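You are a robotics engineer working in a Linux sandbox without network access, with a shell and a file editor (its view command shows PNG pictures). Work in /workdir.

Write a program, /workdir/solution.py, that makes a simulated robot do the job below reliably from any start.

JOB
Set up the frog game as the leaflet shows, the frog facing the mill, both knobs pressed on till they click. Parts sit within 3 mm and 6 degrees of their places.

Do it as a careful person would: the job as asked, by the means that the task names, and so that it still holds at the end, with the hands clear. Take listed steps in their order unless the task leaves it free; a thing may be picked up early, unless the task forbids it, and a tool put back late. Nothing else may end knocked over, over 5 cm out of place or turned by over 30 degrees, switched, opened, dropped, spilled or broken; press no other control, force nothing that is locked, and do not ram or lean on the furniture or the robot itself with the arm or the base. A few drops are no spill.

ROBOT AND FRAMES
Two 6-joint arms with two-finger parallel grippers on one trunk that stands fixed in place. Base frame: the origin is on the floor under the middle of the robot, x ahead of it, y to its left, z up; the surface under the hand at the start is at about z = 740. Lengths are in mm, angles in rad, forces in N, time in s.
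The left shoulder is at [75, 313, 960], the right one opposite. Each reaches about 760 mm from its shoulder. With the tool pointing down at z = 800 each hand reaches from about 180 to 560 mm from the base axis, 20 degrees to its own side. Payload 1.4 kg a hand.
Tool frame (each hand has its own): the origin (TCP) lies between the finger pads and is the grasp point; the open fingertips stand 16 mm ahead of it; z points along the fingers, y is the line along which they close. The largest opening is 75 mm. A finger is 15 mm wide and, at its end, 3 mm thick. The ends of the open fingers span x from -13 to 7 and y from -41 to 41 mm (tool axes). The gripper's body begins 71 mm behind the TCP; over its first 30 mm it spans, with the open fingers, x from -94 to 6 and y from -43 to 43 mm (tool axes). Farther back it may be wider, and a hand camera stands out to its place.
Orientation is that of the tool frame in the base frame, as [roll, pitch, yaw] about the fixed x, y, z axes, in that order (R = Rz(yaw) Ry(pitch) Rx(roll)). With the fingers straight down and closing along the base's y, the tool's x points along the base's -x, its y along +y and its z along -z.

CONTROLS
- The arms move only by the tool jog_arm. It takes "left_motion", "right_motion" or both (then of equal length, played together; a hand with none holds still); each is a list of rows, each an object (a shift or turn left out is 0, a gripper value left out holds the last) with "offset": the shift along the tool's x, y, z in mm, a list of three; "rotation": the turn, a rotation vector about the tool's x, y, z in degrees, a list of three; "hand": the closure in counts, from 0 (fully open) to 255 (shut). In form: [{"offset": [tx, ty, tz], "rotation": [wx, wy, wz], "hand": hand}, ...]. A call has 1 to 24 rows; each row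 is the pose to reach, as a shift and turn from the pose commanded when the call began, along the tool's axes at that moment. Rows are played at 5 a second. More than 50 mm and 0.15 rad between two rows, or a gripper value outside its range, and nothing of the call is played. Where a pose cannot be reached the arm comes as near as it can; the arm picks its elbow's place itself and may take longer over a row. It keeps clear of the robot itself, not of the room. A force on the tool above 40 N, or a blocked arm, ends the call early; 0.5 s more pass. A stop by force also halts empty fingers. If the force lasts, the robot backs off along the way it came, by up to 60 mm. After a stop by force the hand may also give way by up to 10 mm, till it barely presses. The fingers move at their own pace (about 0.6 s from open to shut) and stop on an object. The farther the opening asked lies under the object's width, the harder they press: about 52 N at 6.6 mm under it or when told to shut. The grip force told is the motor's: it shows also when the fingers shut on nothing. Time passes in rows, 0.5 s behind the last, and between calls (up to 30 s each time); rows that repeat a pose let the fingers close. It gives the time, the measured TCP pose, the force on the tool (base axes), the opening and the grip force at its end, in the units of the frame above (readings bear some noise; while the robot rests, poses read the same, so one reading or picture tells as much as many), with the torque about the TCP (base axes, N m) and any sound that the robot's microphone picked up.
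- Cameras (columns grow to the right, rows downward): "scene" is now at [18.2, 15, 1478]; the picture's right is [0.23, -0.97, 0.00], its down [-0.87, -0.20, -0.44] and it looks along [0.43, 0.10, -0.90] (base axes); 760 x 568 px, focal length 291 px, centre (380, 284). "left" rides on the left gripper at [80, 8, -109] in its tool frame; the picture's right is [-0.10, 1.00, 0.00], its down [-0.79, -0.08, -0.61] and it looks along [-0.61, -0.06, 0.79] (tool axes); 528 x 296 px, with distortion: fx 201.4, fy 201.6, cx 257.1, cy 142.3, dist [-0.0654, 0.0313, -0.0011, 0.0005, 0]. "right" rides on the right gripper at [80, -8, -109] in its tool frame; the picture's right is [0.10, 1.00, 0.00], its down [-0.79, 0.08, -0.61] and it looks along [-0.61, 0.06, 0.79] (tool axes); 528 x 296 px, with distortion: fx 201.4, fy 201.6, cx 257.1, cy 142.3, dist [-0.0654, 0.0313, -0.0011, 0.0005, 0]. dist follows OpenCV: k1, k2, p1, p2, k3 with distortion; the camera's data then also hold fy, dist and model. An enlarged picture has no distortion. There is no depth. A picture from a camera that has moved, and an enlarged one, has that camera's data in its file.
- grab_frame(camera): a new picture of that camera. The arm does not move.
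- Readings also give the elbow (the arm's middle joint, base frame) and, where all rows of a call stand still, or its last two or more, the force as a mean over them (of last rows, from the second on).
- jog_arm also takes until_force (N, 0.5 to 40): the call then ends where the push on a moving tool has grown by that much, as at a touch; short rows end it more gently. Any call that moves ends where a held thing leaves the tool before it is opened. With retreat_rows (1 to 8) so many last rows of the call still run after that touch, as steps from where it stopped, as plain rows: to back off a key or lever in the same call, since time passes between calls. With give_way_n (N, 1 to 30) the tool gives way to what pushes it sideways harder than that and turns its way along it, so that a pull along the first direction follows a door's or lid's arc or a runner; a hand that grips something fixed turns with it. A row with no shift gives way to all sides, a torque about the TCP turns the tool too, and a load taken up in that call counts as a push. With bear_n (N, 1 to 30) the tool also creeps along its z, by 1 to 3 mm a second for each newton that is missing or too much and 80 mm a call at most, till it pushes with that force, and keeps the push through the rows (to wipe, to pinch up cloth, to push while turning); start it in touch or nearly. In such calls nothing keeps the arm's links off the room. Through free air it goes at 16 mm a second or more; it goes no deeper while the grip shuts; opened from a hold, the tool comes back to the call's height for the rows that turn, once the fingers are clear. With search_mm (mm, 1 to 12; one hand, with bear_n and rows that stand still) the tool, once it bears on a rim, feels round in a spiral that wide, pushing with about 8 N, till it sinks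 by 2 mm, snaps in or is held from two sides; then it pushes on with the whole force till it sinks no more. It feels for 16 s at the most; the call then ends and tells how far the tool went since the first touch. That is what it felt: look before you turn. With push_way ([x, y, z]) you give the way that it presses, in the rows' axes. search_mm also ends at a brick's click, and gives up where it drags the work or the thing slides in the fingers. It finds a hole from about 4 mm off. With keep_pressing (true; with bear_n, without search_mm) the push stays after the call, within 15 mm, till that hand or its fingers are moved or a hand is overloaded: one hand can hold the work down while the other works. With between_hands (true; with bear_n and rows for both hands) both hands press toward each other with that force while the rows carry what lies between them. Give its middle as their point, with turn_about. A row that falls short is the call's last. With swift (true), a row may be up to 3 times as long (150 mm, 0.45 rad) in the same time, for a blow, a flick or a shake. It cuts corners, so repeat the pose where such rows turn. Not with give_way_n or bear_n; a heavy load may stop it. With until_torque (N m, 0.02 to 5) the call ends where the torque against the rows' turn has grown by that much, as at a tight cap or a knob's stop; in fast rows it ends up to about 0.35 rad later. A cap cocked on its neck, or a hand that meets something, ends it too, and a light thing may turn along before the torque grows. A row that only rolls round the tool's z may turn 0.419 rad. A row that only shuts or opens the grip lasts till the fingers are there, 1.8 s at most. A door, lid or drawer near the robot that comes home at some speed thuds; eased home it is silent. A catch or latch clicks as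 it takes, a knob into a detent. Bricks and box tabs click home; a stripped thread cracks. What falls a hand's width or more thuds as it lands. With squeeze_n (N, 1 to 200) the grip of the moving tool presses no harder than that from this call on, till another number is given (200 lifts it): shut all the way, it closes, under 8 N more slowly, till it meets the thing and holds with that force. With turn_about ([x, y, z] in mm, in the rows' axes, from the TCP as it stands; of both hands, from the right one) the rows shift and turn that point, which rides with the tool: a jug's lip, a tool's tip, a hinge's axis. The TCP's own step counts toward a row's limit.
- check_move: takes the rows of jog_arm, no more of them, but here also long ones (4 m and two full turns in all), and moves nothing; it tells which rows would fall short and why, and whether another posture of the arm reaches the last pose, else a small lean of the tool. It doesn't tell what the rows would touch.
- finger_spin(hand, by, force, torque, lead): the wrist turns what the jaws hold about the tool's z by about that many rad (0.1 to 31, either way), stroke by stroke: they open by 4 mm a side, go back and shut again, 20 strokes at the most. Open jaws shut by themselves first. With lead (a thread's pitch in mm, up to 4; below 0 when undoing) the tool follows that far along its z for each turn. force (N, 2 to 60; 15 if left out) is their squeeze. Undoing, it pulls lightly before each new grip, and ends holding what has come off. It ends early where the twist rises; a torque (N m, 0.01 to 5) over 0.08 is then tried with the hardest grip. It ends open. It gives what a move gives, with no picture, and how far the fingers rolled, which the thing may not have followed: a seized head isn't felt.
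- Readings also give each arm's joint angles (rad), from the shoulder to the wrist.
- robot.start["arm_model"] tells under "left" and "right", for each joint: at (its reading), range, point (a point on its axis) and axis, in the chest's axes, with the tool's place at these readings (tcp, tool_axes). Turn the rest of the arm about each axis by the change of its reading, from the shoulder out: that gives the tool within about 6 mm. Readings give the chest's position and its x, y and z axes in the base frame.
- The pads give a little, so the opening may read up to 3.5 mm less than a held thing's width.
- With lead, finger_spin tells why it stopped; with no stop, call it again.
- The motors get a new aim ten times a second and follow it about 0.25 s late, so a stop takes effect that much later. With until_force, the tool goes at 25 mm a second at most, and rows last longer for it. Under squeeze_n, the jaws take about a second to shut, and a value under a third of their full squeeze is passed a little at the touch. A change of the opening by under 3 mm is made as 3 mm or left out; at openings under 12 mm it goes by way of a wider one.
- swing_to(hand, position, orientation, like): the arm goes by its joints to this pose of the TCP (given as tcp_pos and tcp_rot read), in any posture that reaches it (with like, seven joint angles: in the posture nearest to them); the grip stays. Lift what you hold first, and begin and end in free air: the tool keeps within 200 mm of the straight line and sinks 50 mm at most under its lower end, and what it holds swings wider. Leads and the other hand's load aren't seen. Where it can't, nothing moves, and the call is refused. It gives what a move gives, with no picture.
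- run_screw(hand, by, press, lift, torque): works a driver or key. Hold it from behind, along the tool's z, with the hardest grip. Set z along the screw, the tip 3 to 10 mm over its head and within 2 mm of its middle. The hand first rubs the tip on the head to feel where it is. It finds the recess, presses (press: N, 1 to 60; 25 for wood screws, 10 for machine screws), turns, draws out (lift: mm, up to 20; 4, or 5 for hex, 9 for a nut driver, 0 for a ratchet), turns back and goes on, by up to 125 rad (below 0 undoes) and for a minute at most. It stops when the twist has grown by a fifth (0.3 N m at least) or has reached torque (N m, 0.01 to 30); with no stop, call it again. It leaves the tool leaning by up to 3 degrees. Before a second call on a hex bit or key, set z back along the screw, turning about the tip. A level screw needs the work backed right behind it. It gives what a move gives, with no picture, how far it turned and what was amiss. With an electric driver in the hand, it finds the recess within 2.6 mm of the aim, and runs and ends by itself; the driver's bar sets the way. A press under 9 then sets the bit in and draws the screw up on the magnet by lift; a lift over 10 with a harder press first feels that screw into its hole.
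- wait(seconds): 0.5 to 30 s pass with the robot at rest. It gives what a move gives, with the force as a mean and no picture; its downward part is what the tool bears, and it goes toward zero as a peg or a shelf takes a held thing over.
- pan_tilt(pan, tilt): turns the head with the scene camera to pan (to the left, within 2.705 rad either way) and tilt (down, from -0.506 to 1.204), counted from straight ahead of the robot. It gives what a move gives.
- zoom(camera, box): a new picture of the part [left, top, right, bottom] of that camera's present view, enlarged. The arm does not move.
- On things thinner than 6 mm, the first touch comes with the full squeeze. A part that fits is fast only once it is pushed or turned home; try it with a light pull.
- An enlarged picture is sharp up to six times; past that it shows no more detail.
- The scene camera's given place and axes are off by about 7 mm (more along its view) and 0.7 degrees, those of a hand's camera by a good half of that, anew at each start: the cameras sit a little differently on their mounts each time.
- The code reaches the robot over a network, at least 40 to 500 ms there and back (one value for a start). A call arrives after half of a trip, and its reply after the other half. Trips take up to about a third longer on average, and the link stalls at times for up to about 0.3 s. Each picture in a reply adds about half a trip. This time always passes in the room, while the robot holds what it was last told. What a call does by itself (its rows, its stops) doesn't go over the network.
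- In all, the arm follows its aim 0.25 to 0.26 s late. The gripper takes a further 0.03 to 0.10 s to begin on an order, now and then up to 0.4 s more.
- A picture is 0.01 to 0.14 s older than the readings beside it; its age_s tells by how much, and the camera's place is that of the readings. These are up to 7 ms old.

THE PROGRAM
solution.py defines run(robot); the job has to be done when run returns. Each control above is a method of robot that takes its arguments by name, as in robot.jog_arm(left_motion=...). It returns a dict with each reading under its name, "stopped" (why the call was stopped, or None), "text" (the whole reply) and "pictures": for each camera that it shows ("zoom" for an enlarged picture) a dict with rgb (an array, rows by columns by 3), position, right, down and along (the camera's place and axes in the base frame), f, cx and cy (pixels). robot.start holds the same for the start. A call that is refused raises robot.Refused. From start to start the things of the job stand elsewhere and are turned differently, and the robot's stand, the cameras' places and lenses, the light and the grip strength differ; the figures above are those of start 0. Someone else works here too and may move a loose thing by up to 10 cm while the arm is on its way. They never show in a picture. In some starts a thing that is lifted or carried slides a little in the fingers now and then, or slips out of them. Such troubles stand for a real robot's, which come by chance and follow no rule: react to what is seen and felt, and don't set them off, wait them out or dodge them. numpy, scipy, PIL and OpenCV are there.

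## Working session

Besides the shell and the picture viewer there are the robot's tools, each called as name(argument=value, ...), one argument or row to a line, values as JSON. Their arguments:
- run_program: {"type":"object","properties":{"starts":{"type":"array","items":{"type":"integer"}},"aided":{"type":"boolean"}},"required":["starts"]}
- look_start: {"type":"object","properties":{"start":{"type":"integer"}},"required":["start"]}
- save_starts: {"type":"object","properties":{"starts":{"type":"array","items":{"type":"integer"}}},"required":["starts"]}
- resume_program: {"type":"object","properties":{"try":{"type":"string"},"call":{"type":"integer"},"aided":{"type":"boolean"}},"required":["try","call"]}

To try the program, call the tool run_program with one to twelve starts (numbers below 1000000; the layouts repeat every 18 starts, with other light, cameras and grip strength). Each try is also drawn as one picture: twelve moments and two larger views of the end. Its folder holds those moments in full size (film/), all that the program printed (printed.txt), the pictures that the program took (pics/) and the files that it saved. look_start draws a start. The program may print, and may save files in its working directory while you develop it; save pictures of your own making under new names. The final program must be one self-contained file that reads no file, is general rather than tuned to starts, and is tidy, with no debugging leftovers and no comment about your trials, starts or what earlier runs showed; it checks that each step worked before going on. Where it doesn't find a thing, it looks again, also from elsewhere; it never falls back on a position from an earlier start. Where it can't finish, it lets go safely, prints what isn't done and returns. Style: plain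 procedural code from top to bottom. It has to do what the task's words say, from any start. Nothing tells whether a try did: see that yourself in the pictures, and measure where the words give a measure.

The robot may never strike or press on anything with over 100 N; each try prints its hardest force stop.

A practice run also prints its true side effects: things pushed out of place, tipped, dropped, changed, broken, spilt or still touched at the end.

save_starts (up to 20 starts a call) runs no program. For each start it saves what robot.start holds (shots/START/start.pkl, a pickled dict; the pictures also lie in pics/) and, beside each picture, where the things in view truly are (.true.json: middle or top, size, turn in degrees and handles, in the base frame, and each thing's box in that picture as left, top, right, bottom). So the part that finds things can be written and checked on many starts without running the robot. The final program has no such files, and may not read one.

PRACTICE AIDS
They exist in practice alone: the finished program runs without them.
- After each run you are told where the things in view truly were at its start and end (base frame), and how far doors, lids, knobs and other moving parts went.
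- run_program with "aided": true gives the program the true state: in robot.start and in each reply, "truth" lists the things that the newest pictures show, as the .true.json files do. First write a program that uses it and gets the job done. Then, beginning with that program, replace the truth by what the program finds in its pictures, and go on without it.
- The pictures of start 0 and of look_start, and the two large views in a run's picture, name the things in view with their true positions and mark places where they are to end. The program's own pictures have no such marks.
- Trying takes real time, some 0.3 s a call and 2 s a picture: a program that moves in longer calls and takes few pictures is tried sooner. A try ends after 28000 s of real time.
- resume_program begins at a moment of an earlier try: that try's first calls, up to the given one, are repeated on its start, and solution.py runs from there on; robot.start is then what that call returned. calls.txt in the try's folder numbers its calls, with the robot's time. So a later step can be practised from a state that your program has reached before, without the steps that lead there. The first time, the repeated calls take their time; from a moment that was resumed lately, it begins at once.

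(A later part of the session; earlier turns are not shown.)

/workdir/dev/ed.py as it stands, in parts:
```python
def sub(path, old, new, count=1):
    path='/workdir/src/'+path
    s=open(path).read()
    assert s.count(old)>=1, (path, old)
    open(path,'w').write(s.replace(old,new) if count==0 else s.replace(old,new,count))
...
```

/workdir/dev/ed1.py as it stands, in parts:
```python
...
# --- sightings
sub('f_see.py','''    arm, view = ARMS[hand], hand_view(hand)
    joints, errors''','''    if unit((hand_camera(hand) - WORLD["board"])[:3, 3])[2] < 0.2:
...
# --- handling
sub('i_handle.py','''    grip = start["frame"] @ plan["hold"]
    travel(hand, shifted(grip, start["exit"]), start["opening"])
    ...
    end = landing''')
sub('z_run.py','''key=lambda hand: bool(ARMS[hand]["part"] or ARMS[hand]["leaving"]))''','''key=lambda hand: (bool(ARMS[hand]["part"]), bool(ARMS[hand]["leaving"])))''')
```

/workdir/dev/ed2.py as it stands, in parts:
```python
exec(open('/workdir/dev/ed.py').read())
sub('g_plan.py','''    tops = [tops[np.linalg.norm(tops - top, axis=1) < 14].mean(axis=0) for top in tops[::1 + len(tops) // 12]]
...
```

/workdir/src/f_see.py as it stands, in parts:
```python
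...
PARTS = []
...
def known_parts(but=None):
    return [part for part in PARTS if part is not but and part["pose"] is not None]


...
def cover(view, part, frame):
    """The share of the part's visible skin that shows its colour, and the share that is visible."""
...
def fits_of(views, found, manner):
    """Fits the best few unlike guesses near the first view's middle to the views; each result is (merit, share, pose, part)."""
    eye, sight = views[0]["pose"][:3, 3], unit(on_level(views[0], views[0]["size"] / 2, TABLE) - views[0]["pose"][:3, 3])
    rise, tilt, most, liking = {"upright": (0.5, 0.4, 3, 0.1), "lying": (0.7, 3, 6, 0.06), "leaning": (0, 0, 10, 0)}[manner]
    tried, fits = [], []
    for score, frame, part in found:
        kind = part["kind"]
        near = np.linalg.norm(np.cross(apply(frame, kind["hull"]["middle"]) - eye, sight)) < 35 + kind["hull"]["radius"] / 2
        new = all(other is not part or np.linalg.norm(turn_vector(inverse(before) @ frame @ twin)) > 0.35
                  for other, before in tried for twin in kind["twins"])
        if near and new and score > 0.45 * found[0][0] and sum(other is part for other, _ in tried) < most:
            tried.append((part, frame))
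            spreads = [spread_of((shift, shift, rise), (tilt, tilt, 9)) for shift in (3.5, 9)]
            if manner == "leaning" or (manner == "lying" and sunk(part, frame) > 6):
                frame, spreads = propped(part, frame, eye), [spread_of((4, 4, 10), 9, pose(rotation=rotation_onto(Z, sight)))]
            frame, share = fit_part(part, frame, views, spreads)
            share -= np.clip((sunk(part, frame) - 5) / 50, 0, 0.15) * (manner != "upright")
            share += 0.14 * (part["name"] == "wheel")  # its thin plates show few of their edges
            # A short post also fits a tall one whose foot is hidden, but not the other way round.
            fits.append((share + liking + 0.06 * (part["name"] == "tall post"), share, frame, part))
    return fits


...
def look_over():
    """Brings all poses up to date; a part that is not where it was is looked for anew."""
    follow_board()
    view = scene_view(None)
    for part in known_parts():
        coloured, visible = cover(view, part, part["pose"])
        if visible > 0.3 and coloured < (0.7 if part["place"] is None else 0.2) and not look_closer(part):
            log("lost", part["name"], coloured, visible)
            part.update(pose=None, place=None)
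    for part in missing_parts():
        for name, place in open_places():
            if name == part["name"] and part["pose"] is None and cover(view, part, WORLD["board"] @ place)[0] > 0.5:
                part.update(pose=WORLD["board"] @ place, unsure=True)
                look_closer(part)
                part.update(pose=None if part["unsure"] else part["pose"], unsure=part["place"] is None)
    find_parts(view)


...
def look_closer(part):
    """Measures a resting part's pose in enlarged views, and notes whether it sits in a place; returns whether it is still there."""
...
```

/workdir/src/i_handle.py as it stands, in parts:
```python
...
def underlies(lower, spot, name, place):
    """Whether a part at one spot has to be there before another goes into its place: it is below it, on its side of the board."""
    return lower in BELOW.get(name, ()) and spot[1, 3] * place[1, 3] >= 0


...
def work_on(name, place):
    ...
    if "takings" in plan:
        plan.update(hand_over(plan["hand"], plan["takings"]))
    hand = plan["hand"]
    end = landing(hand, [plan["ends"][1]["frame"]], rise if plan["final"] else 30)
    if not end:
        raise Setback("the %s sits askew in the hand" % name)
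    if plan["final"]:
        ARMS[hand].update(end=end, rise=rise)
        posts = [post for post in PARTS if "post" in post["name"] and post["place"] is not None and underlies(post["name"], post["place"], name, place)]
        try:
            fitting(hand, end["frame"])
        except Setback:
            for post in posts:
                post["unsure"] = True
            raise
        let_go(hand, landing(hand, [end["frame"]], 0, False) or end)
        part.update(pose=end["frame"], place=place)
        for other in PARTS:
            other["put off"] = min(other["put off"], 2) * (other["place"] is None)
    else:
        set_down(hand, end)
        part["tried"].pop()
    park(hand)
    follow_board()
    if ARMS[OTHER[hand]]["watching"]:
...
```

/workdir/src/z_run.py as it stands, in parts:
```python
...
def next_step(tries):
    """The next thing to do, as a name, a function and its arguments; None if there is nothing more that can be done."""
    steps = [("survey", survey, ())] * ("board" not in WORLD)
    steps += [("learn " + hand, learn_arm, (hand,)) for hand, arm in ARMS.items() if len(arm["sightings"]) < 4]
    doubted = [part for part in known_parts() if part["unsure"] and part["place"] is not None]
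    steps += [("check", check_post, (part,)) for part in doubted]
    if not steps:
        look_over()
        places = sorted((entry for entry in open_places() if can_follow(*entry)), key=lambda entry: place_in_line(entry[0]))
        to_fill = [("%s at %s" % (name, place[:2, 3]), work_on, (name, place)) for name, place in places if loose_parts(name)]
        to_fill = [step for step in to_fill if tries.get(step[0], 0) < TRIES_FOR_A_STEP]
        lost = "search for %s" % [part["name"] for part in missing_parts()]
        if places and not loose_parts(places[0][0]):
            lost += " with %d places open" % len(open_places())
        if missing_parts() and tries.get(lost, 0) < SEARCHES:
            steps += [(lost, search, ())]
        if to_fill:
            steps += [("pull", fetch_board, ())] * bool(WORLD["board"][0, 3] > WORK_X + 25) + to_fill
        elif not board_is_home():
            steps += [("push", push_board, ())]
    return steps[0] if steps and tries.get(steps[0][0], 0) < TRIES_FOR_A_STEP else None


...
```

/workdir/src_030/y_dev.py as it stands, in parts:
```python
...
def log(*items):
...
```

```bash
cd /workdir; cat > /tmp/e.py <<'E'
exec(open('/workdir/dev/ed.py').read())
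sub('z_run.py','''    doubted = [part for part in known_parts() if part["unsure"] and part["place"] is not None]
    steps += [("check", check_post, (part,)) for part in doubted]
''','')
sub('f_see.py','''        coloured, visible = cover(view, part, part["pose"])
        if visible > 0.3 and coloured < (0.7 if part["place"] is None else 0.2) and not look_closer(part):
            log("lost", part["name"], coloured, visible)
            part.update(pose=None, place=None)
''','''        coloured, visible = cover(view, part, part["pose"])
        placed = part["place"] is not None
        if visible > 0.3 and (coloured < (0.2 if placed else 0.7) or placed and part["unsure"]):
            if not look_closer(part):
                log("lost", part["name"], coloured, visible)
                part.update(pose=None, place=None)
            part["unsure"] |= placed and part["place"] is None
''')
sub('i_handle.py','''        posts = [post for post in PARTS if "post" in post["name"] and post["place"] is not None and underlies(post["name"], post["place"], name, place)]
        try:
            fitting(hand, end["frame"])
        except Setback:
            for post in posts:
                post["unsure"] = True
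            raise
''','''        try:
            fitting(hand, end["frame"])
        except Setback:
            for other in PARTS:  # a part that is drawn out again may take along what it rested on
                other["unsure"] |= other["place"] is not None and underlies(other["name"], other["place"], name, place)
            raise
''')
sub('f_see.py','''    rise, tilt, most, liking = {"upright": (0.5, 0.4, 3, 0.1), "lying": (0.7, 3, 6, 0.06), "leaning": (0, 0, 10, 0)}[manner]
''','''    most, liking = {"upright": (3, 0.1), "lying": (6, 0.06), "leaning": (10, 0)}[manner]
    rise, tilt = (0.5, 0.4) if manner == "upright" else (0.7, 3)
''')
E
python /tmp/e.py; cat dev/p0.py | head -40; cat dev/chaos.py
```

```text
from lib import *
NAMES={'cast frog':'frog','mill frame':'mill','paddle wheel':'wheel','post knob':'knob'}
def truth_parts(things):
    out=[]
    for t in things:
        n=NAMES.get(t['name'],t['name'])
        if n not in KINDS: continue
        yaw=np.radians(t['yaw']+(0 if n=='side panel' else 90)); k=KINDS[n]
        F=pose((t['centre'][0],t['centre'][1],t['foot_top_z'][0]),rot_z(yaw))@k['rests'][0]
        if n=='frog': F=F@pose((5,0,0))
        out.append({'name':n,'kind':k,'pose':F,'place':None})
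    return out
def load(s):
    T=json.load(open(f'/workdir/shots/{s}/pics/000_scene.true.json'))['things']
    for c in ('left','right'):
        T+=[t for t in json.load(open(f'/workdir/shots/{s}/pics/000_{c}.true.json'))['things'] if all(t['centre']!=u['centre'] for u in T)]
    return truth_parts(T)
RISE={'back panel':100,'side panel':100}
if __name__=='__main__':
  bx=float(sys.argv[1]); by=float(sys.argv[2])
  for h in SIDES: set_errors(h,ERROR_MEAN)
  for s in map(int,sys.argv[3:]):
    PARTS[:]=load(s); WORLD.pop('rack',None); place_rack(); WORLD.setdefault('rack',pose((540,260,740))); WORLD['board']=pose((bx,by,774)); line=''; t0=time.time()
    for p in PARTS:
        if clearance(apply(p['pose'],p['kind']['points']),furniture()[:1],25,0)<12: p['pose']=shifted(p['pose'],free_spots(p)[0]-p['pose'][:3,3]*[1,1,0]-740*Z); line+='(moved %s) '%p['name']
    for n,k in KINDS.items():
        for i,place in enumerate(k['places']):
            c=[p for p in PARTS if p['name']==n and p['place'] is None]
            if not c: continue
            p=min(c,key=lambda p:p['pose'][0,3]); line+=n[:2]+n[-2:]*0+':'
            for _ in range(3):
                m=plan_move(p,WORLD['board']@place,RISE.get(n,35))
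                if not m: line+='FAIL%s'%p['pose'][:2,3].round(); break
                T=m['ends'][0]['frame']@m['hold']; sk=np.degrees(wrapped(heading(m['ends'][0]['frame'])-heading(p['pose']),2*np.pi/len(k['twins']))); p['pose']=m['ends'][1]['frame']
                line+='%s%.0f/%.0f'%(m['hand'][0],m['cost'],np.degrees(np.arcsin(-T[2,0])))+('w%.0f'%m['width'] if m['width']!=k['grips'][0][2] else '')+('s%.0f'%sk if abs(sk)>1 else '')
                if m['final']: break
                line+='>'
            p['pose']=WORLD['board']@place; p['place']=i; line+=' '
    print(s,'%.0fs'%(time.time()-t0),line,flush=True)


# ---- dev only: drop parts on purpose
CH = {"skip": [], "dropped": [], "tries": {}, "rng": None, "names": None}
plain_open, plain_travel, plain_work, plain_ready = open_places, travel, work_on, get_ready
SETS = __SETS__


def get_ready(robot):
    plain_ready(robot)
    CH["rng"] = np.random.default_rng(int(abs(robot.start["left_tcp_pos"][0] * 10 + robot.start["right_tcp_pos"][1] * 1000)) + __SEED__)
    CH["names"] = SETS[CH["rng"].integers(len(SETS))]
    log("CHAOS set", CH["names"])


def open_places():
    return [(n, p) for n, p in plain_open() if (CH["names"] is None or n in CH["names"] or "." + n in CH["names"]) and not any(p is q for q in CH["skip"])]


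def work_on(name, place):
    key = name + str(place[:2, 3])
    CH["tries"][key] = CH["tries"].get(key, 0) + 1
    if CH["tries"][key] >= __MOST__:
        CH["skip"].append(place)
        log("GIVEN UP", name)
        return
    plain_work(name, place)


def travel(hand, tool, opening=None):
    part = ARMS[hand]["part"]
    if not part or part["name"] not in CH["names"] or any(part is p for p in CH["dropped"]):
        return plain_travel(hand, tool, opening)
    CH["dropped"].append(part)
    way = route(hand, joints_at(hand, tool), ARMS[hand]["opening"])
    if not way:
        return plain_travel(hand, tool, opening)
    ARMS[hand].update(sag=np.zeros(6), watching=False)
    rows = paced(hand, way, 30)[:CH["rng"].integers(2, 10)]
    play({hand: rows})
    log("CHAOS drop", part["name"], len(rows), part["pose"][:3, 3])
    try:
        play({hand: [ARMS[hand]["aim"]] * 2}, min(WIDEST, ARMS[hand]["opening"] + 12))
        move(hand, [shifted(tool_at(hand), 30 * Z)])
    finally:
        set_fingers(hand, 0)
    raise Setback("CHAOS: the held thing left the tool")


plain_restore = restore


def restore(robot):
    if not plain_restore(robot):
        return False
    CH.update(names=SETS[int(DEV["resumed"][2])], rng=np.random.default_rng(1), dropped=list(PARTS))
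    return True
```

```bash
cd /workdir; wc -l src/*; cat dev/build.sh; cat dev/p0.py | head -60
```

```text
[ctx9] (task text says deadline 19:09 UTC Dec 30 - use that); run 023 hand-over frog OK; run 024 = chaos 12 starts
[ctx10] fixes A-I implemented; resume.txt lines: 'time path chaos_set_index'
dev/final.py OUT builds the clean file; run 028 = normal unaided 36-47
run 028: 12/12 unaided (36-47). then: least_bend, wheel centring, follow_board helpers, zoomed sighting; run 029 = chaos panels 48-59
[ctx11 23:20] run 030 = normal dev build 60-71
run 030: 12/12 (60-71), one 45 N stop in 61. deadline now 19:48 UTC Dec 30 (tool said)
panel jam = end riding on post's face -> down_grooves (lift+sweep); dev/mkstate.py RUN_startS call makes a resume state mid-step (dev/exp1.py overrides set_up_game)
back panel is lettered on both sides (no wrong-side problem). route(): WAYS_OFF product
   170 src/a_geo.py
   174 src/b_parts.py
   244 src/c_vis.py
   137 src/d_kin.py
   147 src/e_arm.py
   487 src/f_see.py
   487 src/g_plan.py
   137 src/h_board.py
   499 src/i_handle.py
   137 src/y_dev.py
   117 src/z_run.py
  2736 total
cd /workdir; cat src/[a-z]_*.py > solution.py; python -c "import ast;ast.parse(open('solution.py').read())"; wc -l solution.py
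from lib import *
NAMES={'cast frog':'frog','mill frame':'mill','paddle wheel':'wheel','post knob':'knob'}
def truth_parts(things):
    out=[]
    for t in things:
        n=NAMES.get(t['name'],t['name'])
        if n not in KINDS: continue
        yaw=np.radians(t['yaw']+(0 if n=='side panel' else 90)); k=KINDS[n]
        F=pose((t['centre'][0],t['centre'][1],t['foot_top_z'][0]),rot_z(yaw))@k['rests'][0]
        if n=='frog': F=F@pose((5,0,0))
        out.append({'name':n,'kind':k,'pose':F,'place':None})
    return out
def load(s):
    T=json.load(open(f'/workdir/shots/{s}/pics/000_scene.true.json'))['things']
    for c in ('left','right'):
        T+=[t for t in json.load(open(f'/workdir/shots/{s}/pics/000_{c}.true.json'))['things'] if all(t['centre']!=u['centre'] for u in T)]
    return truth_parts(T)
RISE={'back panel':100,'side panel':100}
if __name__=='__main__':
  bx=float(sys.argv[1]); by=float(sys.argv[2])
  for h in SIDES: set_errors(h,ERROR_MEAN)
  for s in map(int,sys.argv[3:]):
    PARTS[:]=load(s); WORLD.pop('rack',None); place_rack(); WORLD.setdefault('rack',pose((540,260,740))); WORLD['board']=pose((bx,by,774)); line=''; t0=time.time()
    for p in PARTS:
        if clearance(apply(p['pose'],p['kind']['points']),furniture()[:1],25,0)<12: p['pose']=shifted(p['pose'],free_spots(p)[0]-p['pose'][:3,3]*[1,1,0]-740*Z); line+='(moved %s) '%p['name']
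    for n,k in KINDS.items():
        for i,place in enumerate(k['places']):
            c=[p for p in PARTS if p['name']==n and p['place'] is None]
            if not c: continue
            p=min(c,key=lambda p:p['pose'][0,3]); line+=n[:2]+n[-2:]*0+':'
            for _ in range(3):
                m=plan_move(p,WORLD['board']@place,RISE.get(n,35))
                if not m: line+='FAIL%s'%p['pose'][:2,3].round(); break
                T=m['ends'][0]['frame']@m['hold']; sk=np.degrees(wrapped(heading(m['ends'][0]['frame'])-heading(p['pose']),2*np.pi/len(k['twins']))); p['pose']=m['ends'][1]['frame']
                line+='%s%.0f/%.0f'%(m['hand'][0],m['cost'],np.degrees(np.arcsin(-T[2,0])))+('w%.0f'%m['width'] if m['width']!=k['grips'][0][2] else '')+('s%.0f'%sk if abs(sk)>1 else '')
                if m['final']: break
                line+='>'
            p['pose']=WORLD['board']@place; p['place']=i; line+=' '
    print(s,'%.0fs'%(time.time()-t0),line,flush=True)
```

```bash
cd /workdir; sh dev/build.sh; cat src/z_run.py
```

```text
2736 solution.py

# ---------------------------------------------------------------- the job

TRIES_FOR_A_STEP, SEARCHES, MOST_SETBACKS = 16, 2, 40


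def spots_to_leave(part):
    """Lists of poses in which a held part may be left, the best list first."""
    if "panel" in part["name"]:
        yield rack_poses(part)
    spots, kind = free_spots(part), part["kind"]
    for rests in (kind["rests"][:1], tipped_rests(kind), kind["rests"][1:]):
        yield table_poses(kind, spots, rests)
    for height in (0, 8, 20):
        yield table_poses(kind, spots, [shifted(grounded(kind, part[key]), height * Z) for key in ("pose", "rested")])


def put_down(hand):
    """Leaves the held part in the rack or on a free spot of the table, upright if the hold allows."""
    part = ARMS[hand]["part"]
    lift = np.clip(TABLE + (135 if "panel" in part["name"] else 70) - corners_of(part)[:, 2].min(), 20, 100)
    move(hand, [shifted(tool_at(hand), lift * Z)], 6)
    end = next(filter(None, (landing(hand, frames, 30) for frames in spots_to_leave(part) if frames)), None)
    if not end:
        raise Setback("there is no place to put the %s down" % part["name"])
    set_down(hand, end, False)


def lower_in_place(hand):
    """The last way to get rid of the held part: lowers it onto whatever is below."""
    arm = ARMS[hand]
    part, opening = arm["part"], min(WIDEST, arm["width"] + 15)
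    points = np.vstack([apply(part["pose"], part["kind"]["points"]), apply(tool_at(hand), hand_points(hand, opening))])
    depth = next(depth for depth in range(0, 1000, 2) if clearance(points - (depth + 2) * Z, obstacles(part)) < 1
                 or reach(hand, shifted(tool_at(hand), -(depth + 2) * Z))[1] < 2)
    move(hand, [shifted(tool_at(hand), -depth * Z)], 6)
    let_go(hand, {"opening": opening, "exit": 60 * Z})
    part["pose"] = None


def recover():
    """After a setback: puts down what a hand holds, and takes both hands out of the way."""
    hands = sorted(SIDES, key=lambda hand: (bool(ARMS[hand]["part"]), bool(ARMS[hand]["leaving"])))
    for get_rid in (put_down, put_down, put_down, lower_in_place, lower_in_place):
        for hand in hands:
            arm = ARMS[hand]
            try:
                if arm["part"] and holds_something(hand):
                    get_rid(hand)
                elif arm["part"]:
                    arm["part"]["pose"] = None
                    arm.update(part=None, leaving={"opening": 10, "exit": 50 * Z})
                if arm["leaving"]:
                    back_off(hand)
                park(hand)
            except Exception as setback:
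                log("SETBACK in recovery", setback, "" if isinstance(setback, Setback) else traceback.format_exc()[-600:])
                print("While clearing the hands:", setback)


def can_follow(name, place):
    return not any(underlies(*entry, name, place) for entry in open_places())


def place_in_line(name):
    """Sorts the parts as the leaflet does, with all posts as one step; a part that is hemmed in has to wait for the others."""
    put_off = min((part["put off"] for part in loose_parts(name)), default=1)
    return max(put_off, 2), list(KINDS).index(name.replace("short", "tall")), put_off


def next_step(tries):
    """The next thing to do, as a name, a function and its arguments; None if there is nothing more that can be done."""
    steps = [("survey", survey, ())] * ("board" not in WORLD)
    steps += [("learn " + hand, learn_arm, (hand,)) for hand, arm in ARMS.items() if len(arm["sightings"]) < 4]
    if not steps:
        look_over()
        places = sorted((entry for entry in open_places() if can_follow(*entry)), key=lambda entry: place_in_line(entry[0]))
        to_fill = [("%s at %s" % (name, place[:2, 3]), work_on, (name, place)) for name, place in places if loose_parts(name)]
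        to_fill = [step for step in to_fill if tries.get(step[0], 0) < TRIES_FOR_A_STEP]
        lost = "search for %s" % [part["name"] for part in missing_parts()]
        if places and not loose_parts(places[0][0]):
            lost += " with %d places open" % len(open_places())
        if missing_parts() and tries.get(lost, 0) < SEARCHES:
            steps += [(lost, search, ())]
        if to_fill:
            steps += [("pull", fetch_board, ())] * bool(WORLD["board"][0, 3] > WORK_X + 25) + to_fill
        elif not board_is_home():
            steps += [("push", push_board, ())]
    return steps[0] if steps and tries.get(steps[0][0], 0) < TRIES_FOR_A_STEP else None


def set_up_game():
    tries, setbacks = {}, 0
    while setbacks < MOST_SETBACKS and not any(arm["part"] for arm in ARMS.values()):
        try:
            step = next_step(tries)
            if not step:
                return
            name, work, arguments = step
            tries[name] = tries.get(name, 0) + 1
            log("STEP", name, tries[name])
            work(*arguments)
        except Exception as setback:
            log("SETBACK", setback, "" if isinstance(setback, Setback) else traceback.format_exc()[-600:])
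            print("Setback:", setback)
            setbacks += 1
            recover()
        checkpoint()


def main(robot):
    get_ready(robot)
    set_up_game()
    undone = ["a %s is not in its place" % name for name, _ in open_places()]
    undone += ["a knob has not clicked" for part in PARTS if part["name"] == "knob" and part["place"] is not None and not part["clicked"]]
    undone += ["the board is not back where it lay"] * ("board" in WORLD and not board_is_home())
    print("Not done: " + "; ".join(undone) if undone else "The frog game is set up.")
```

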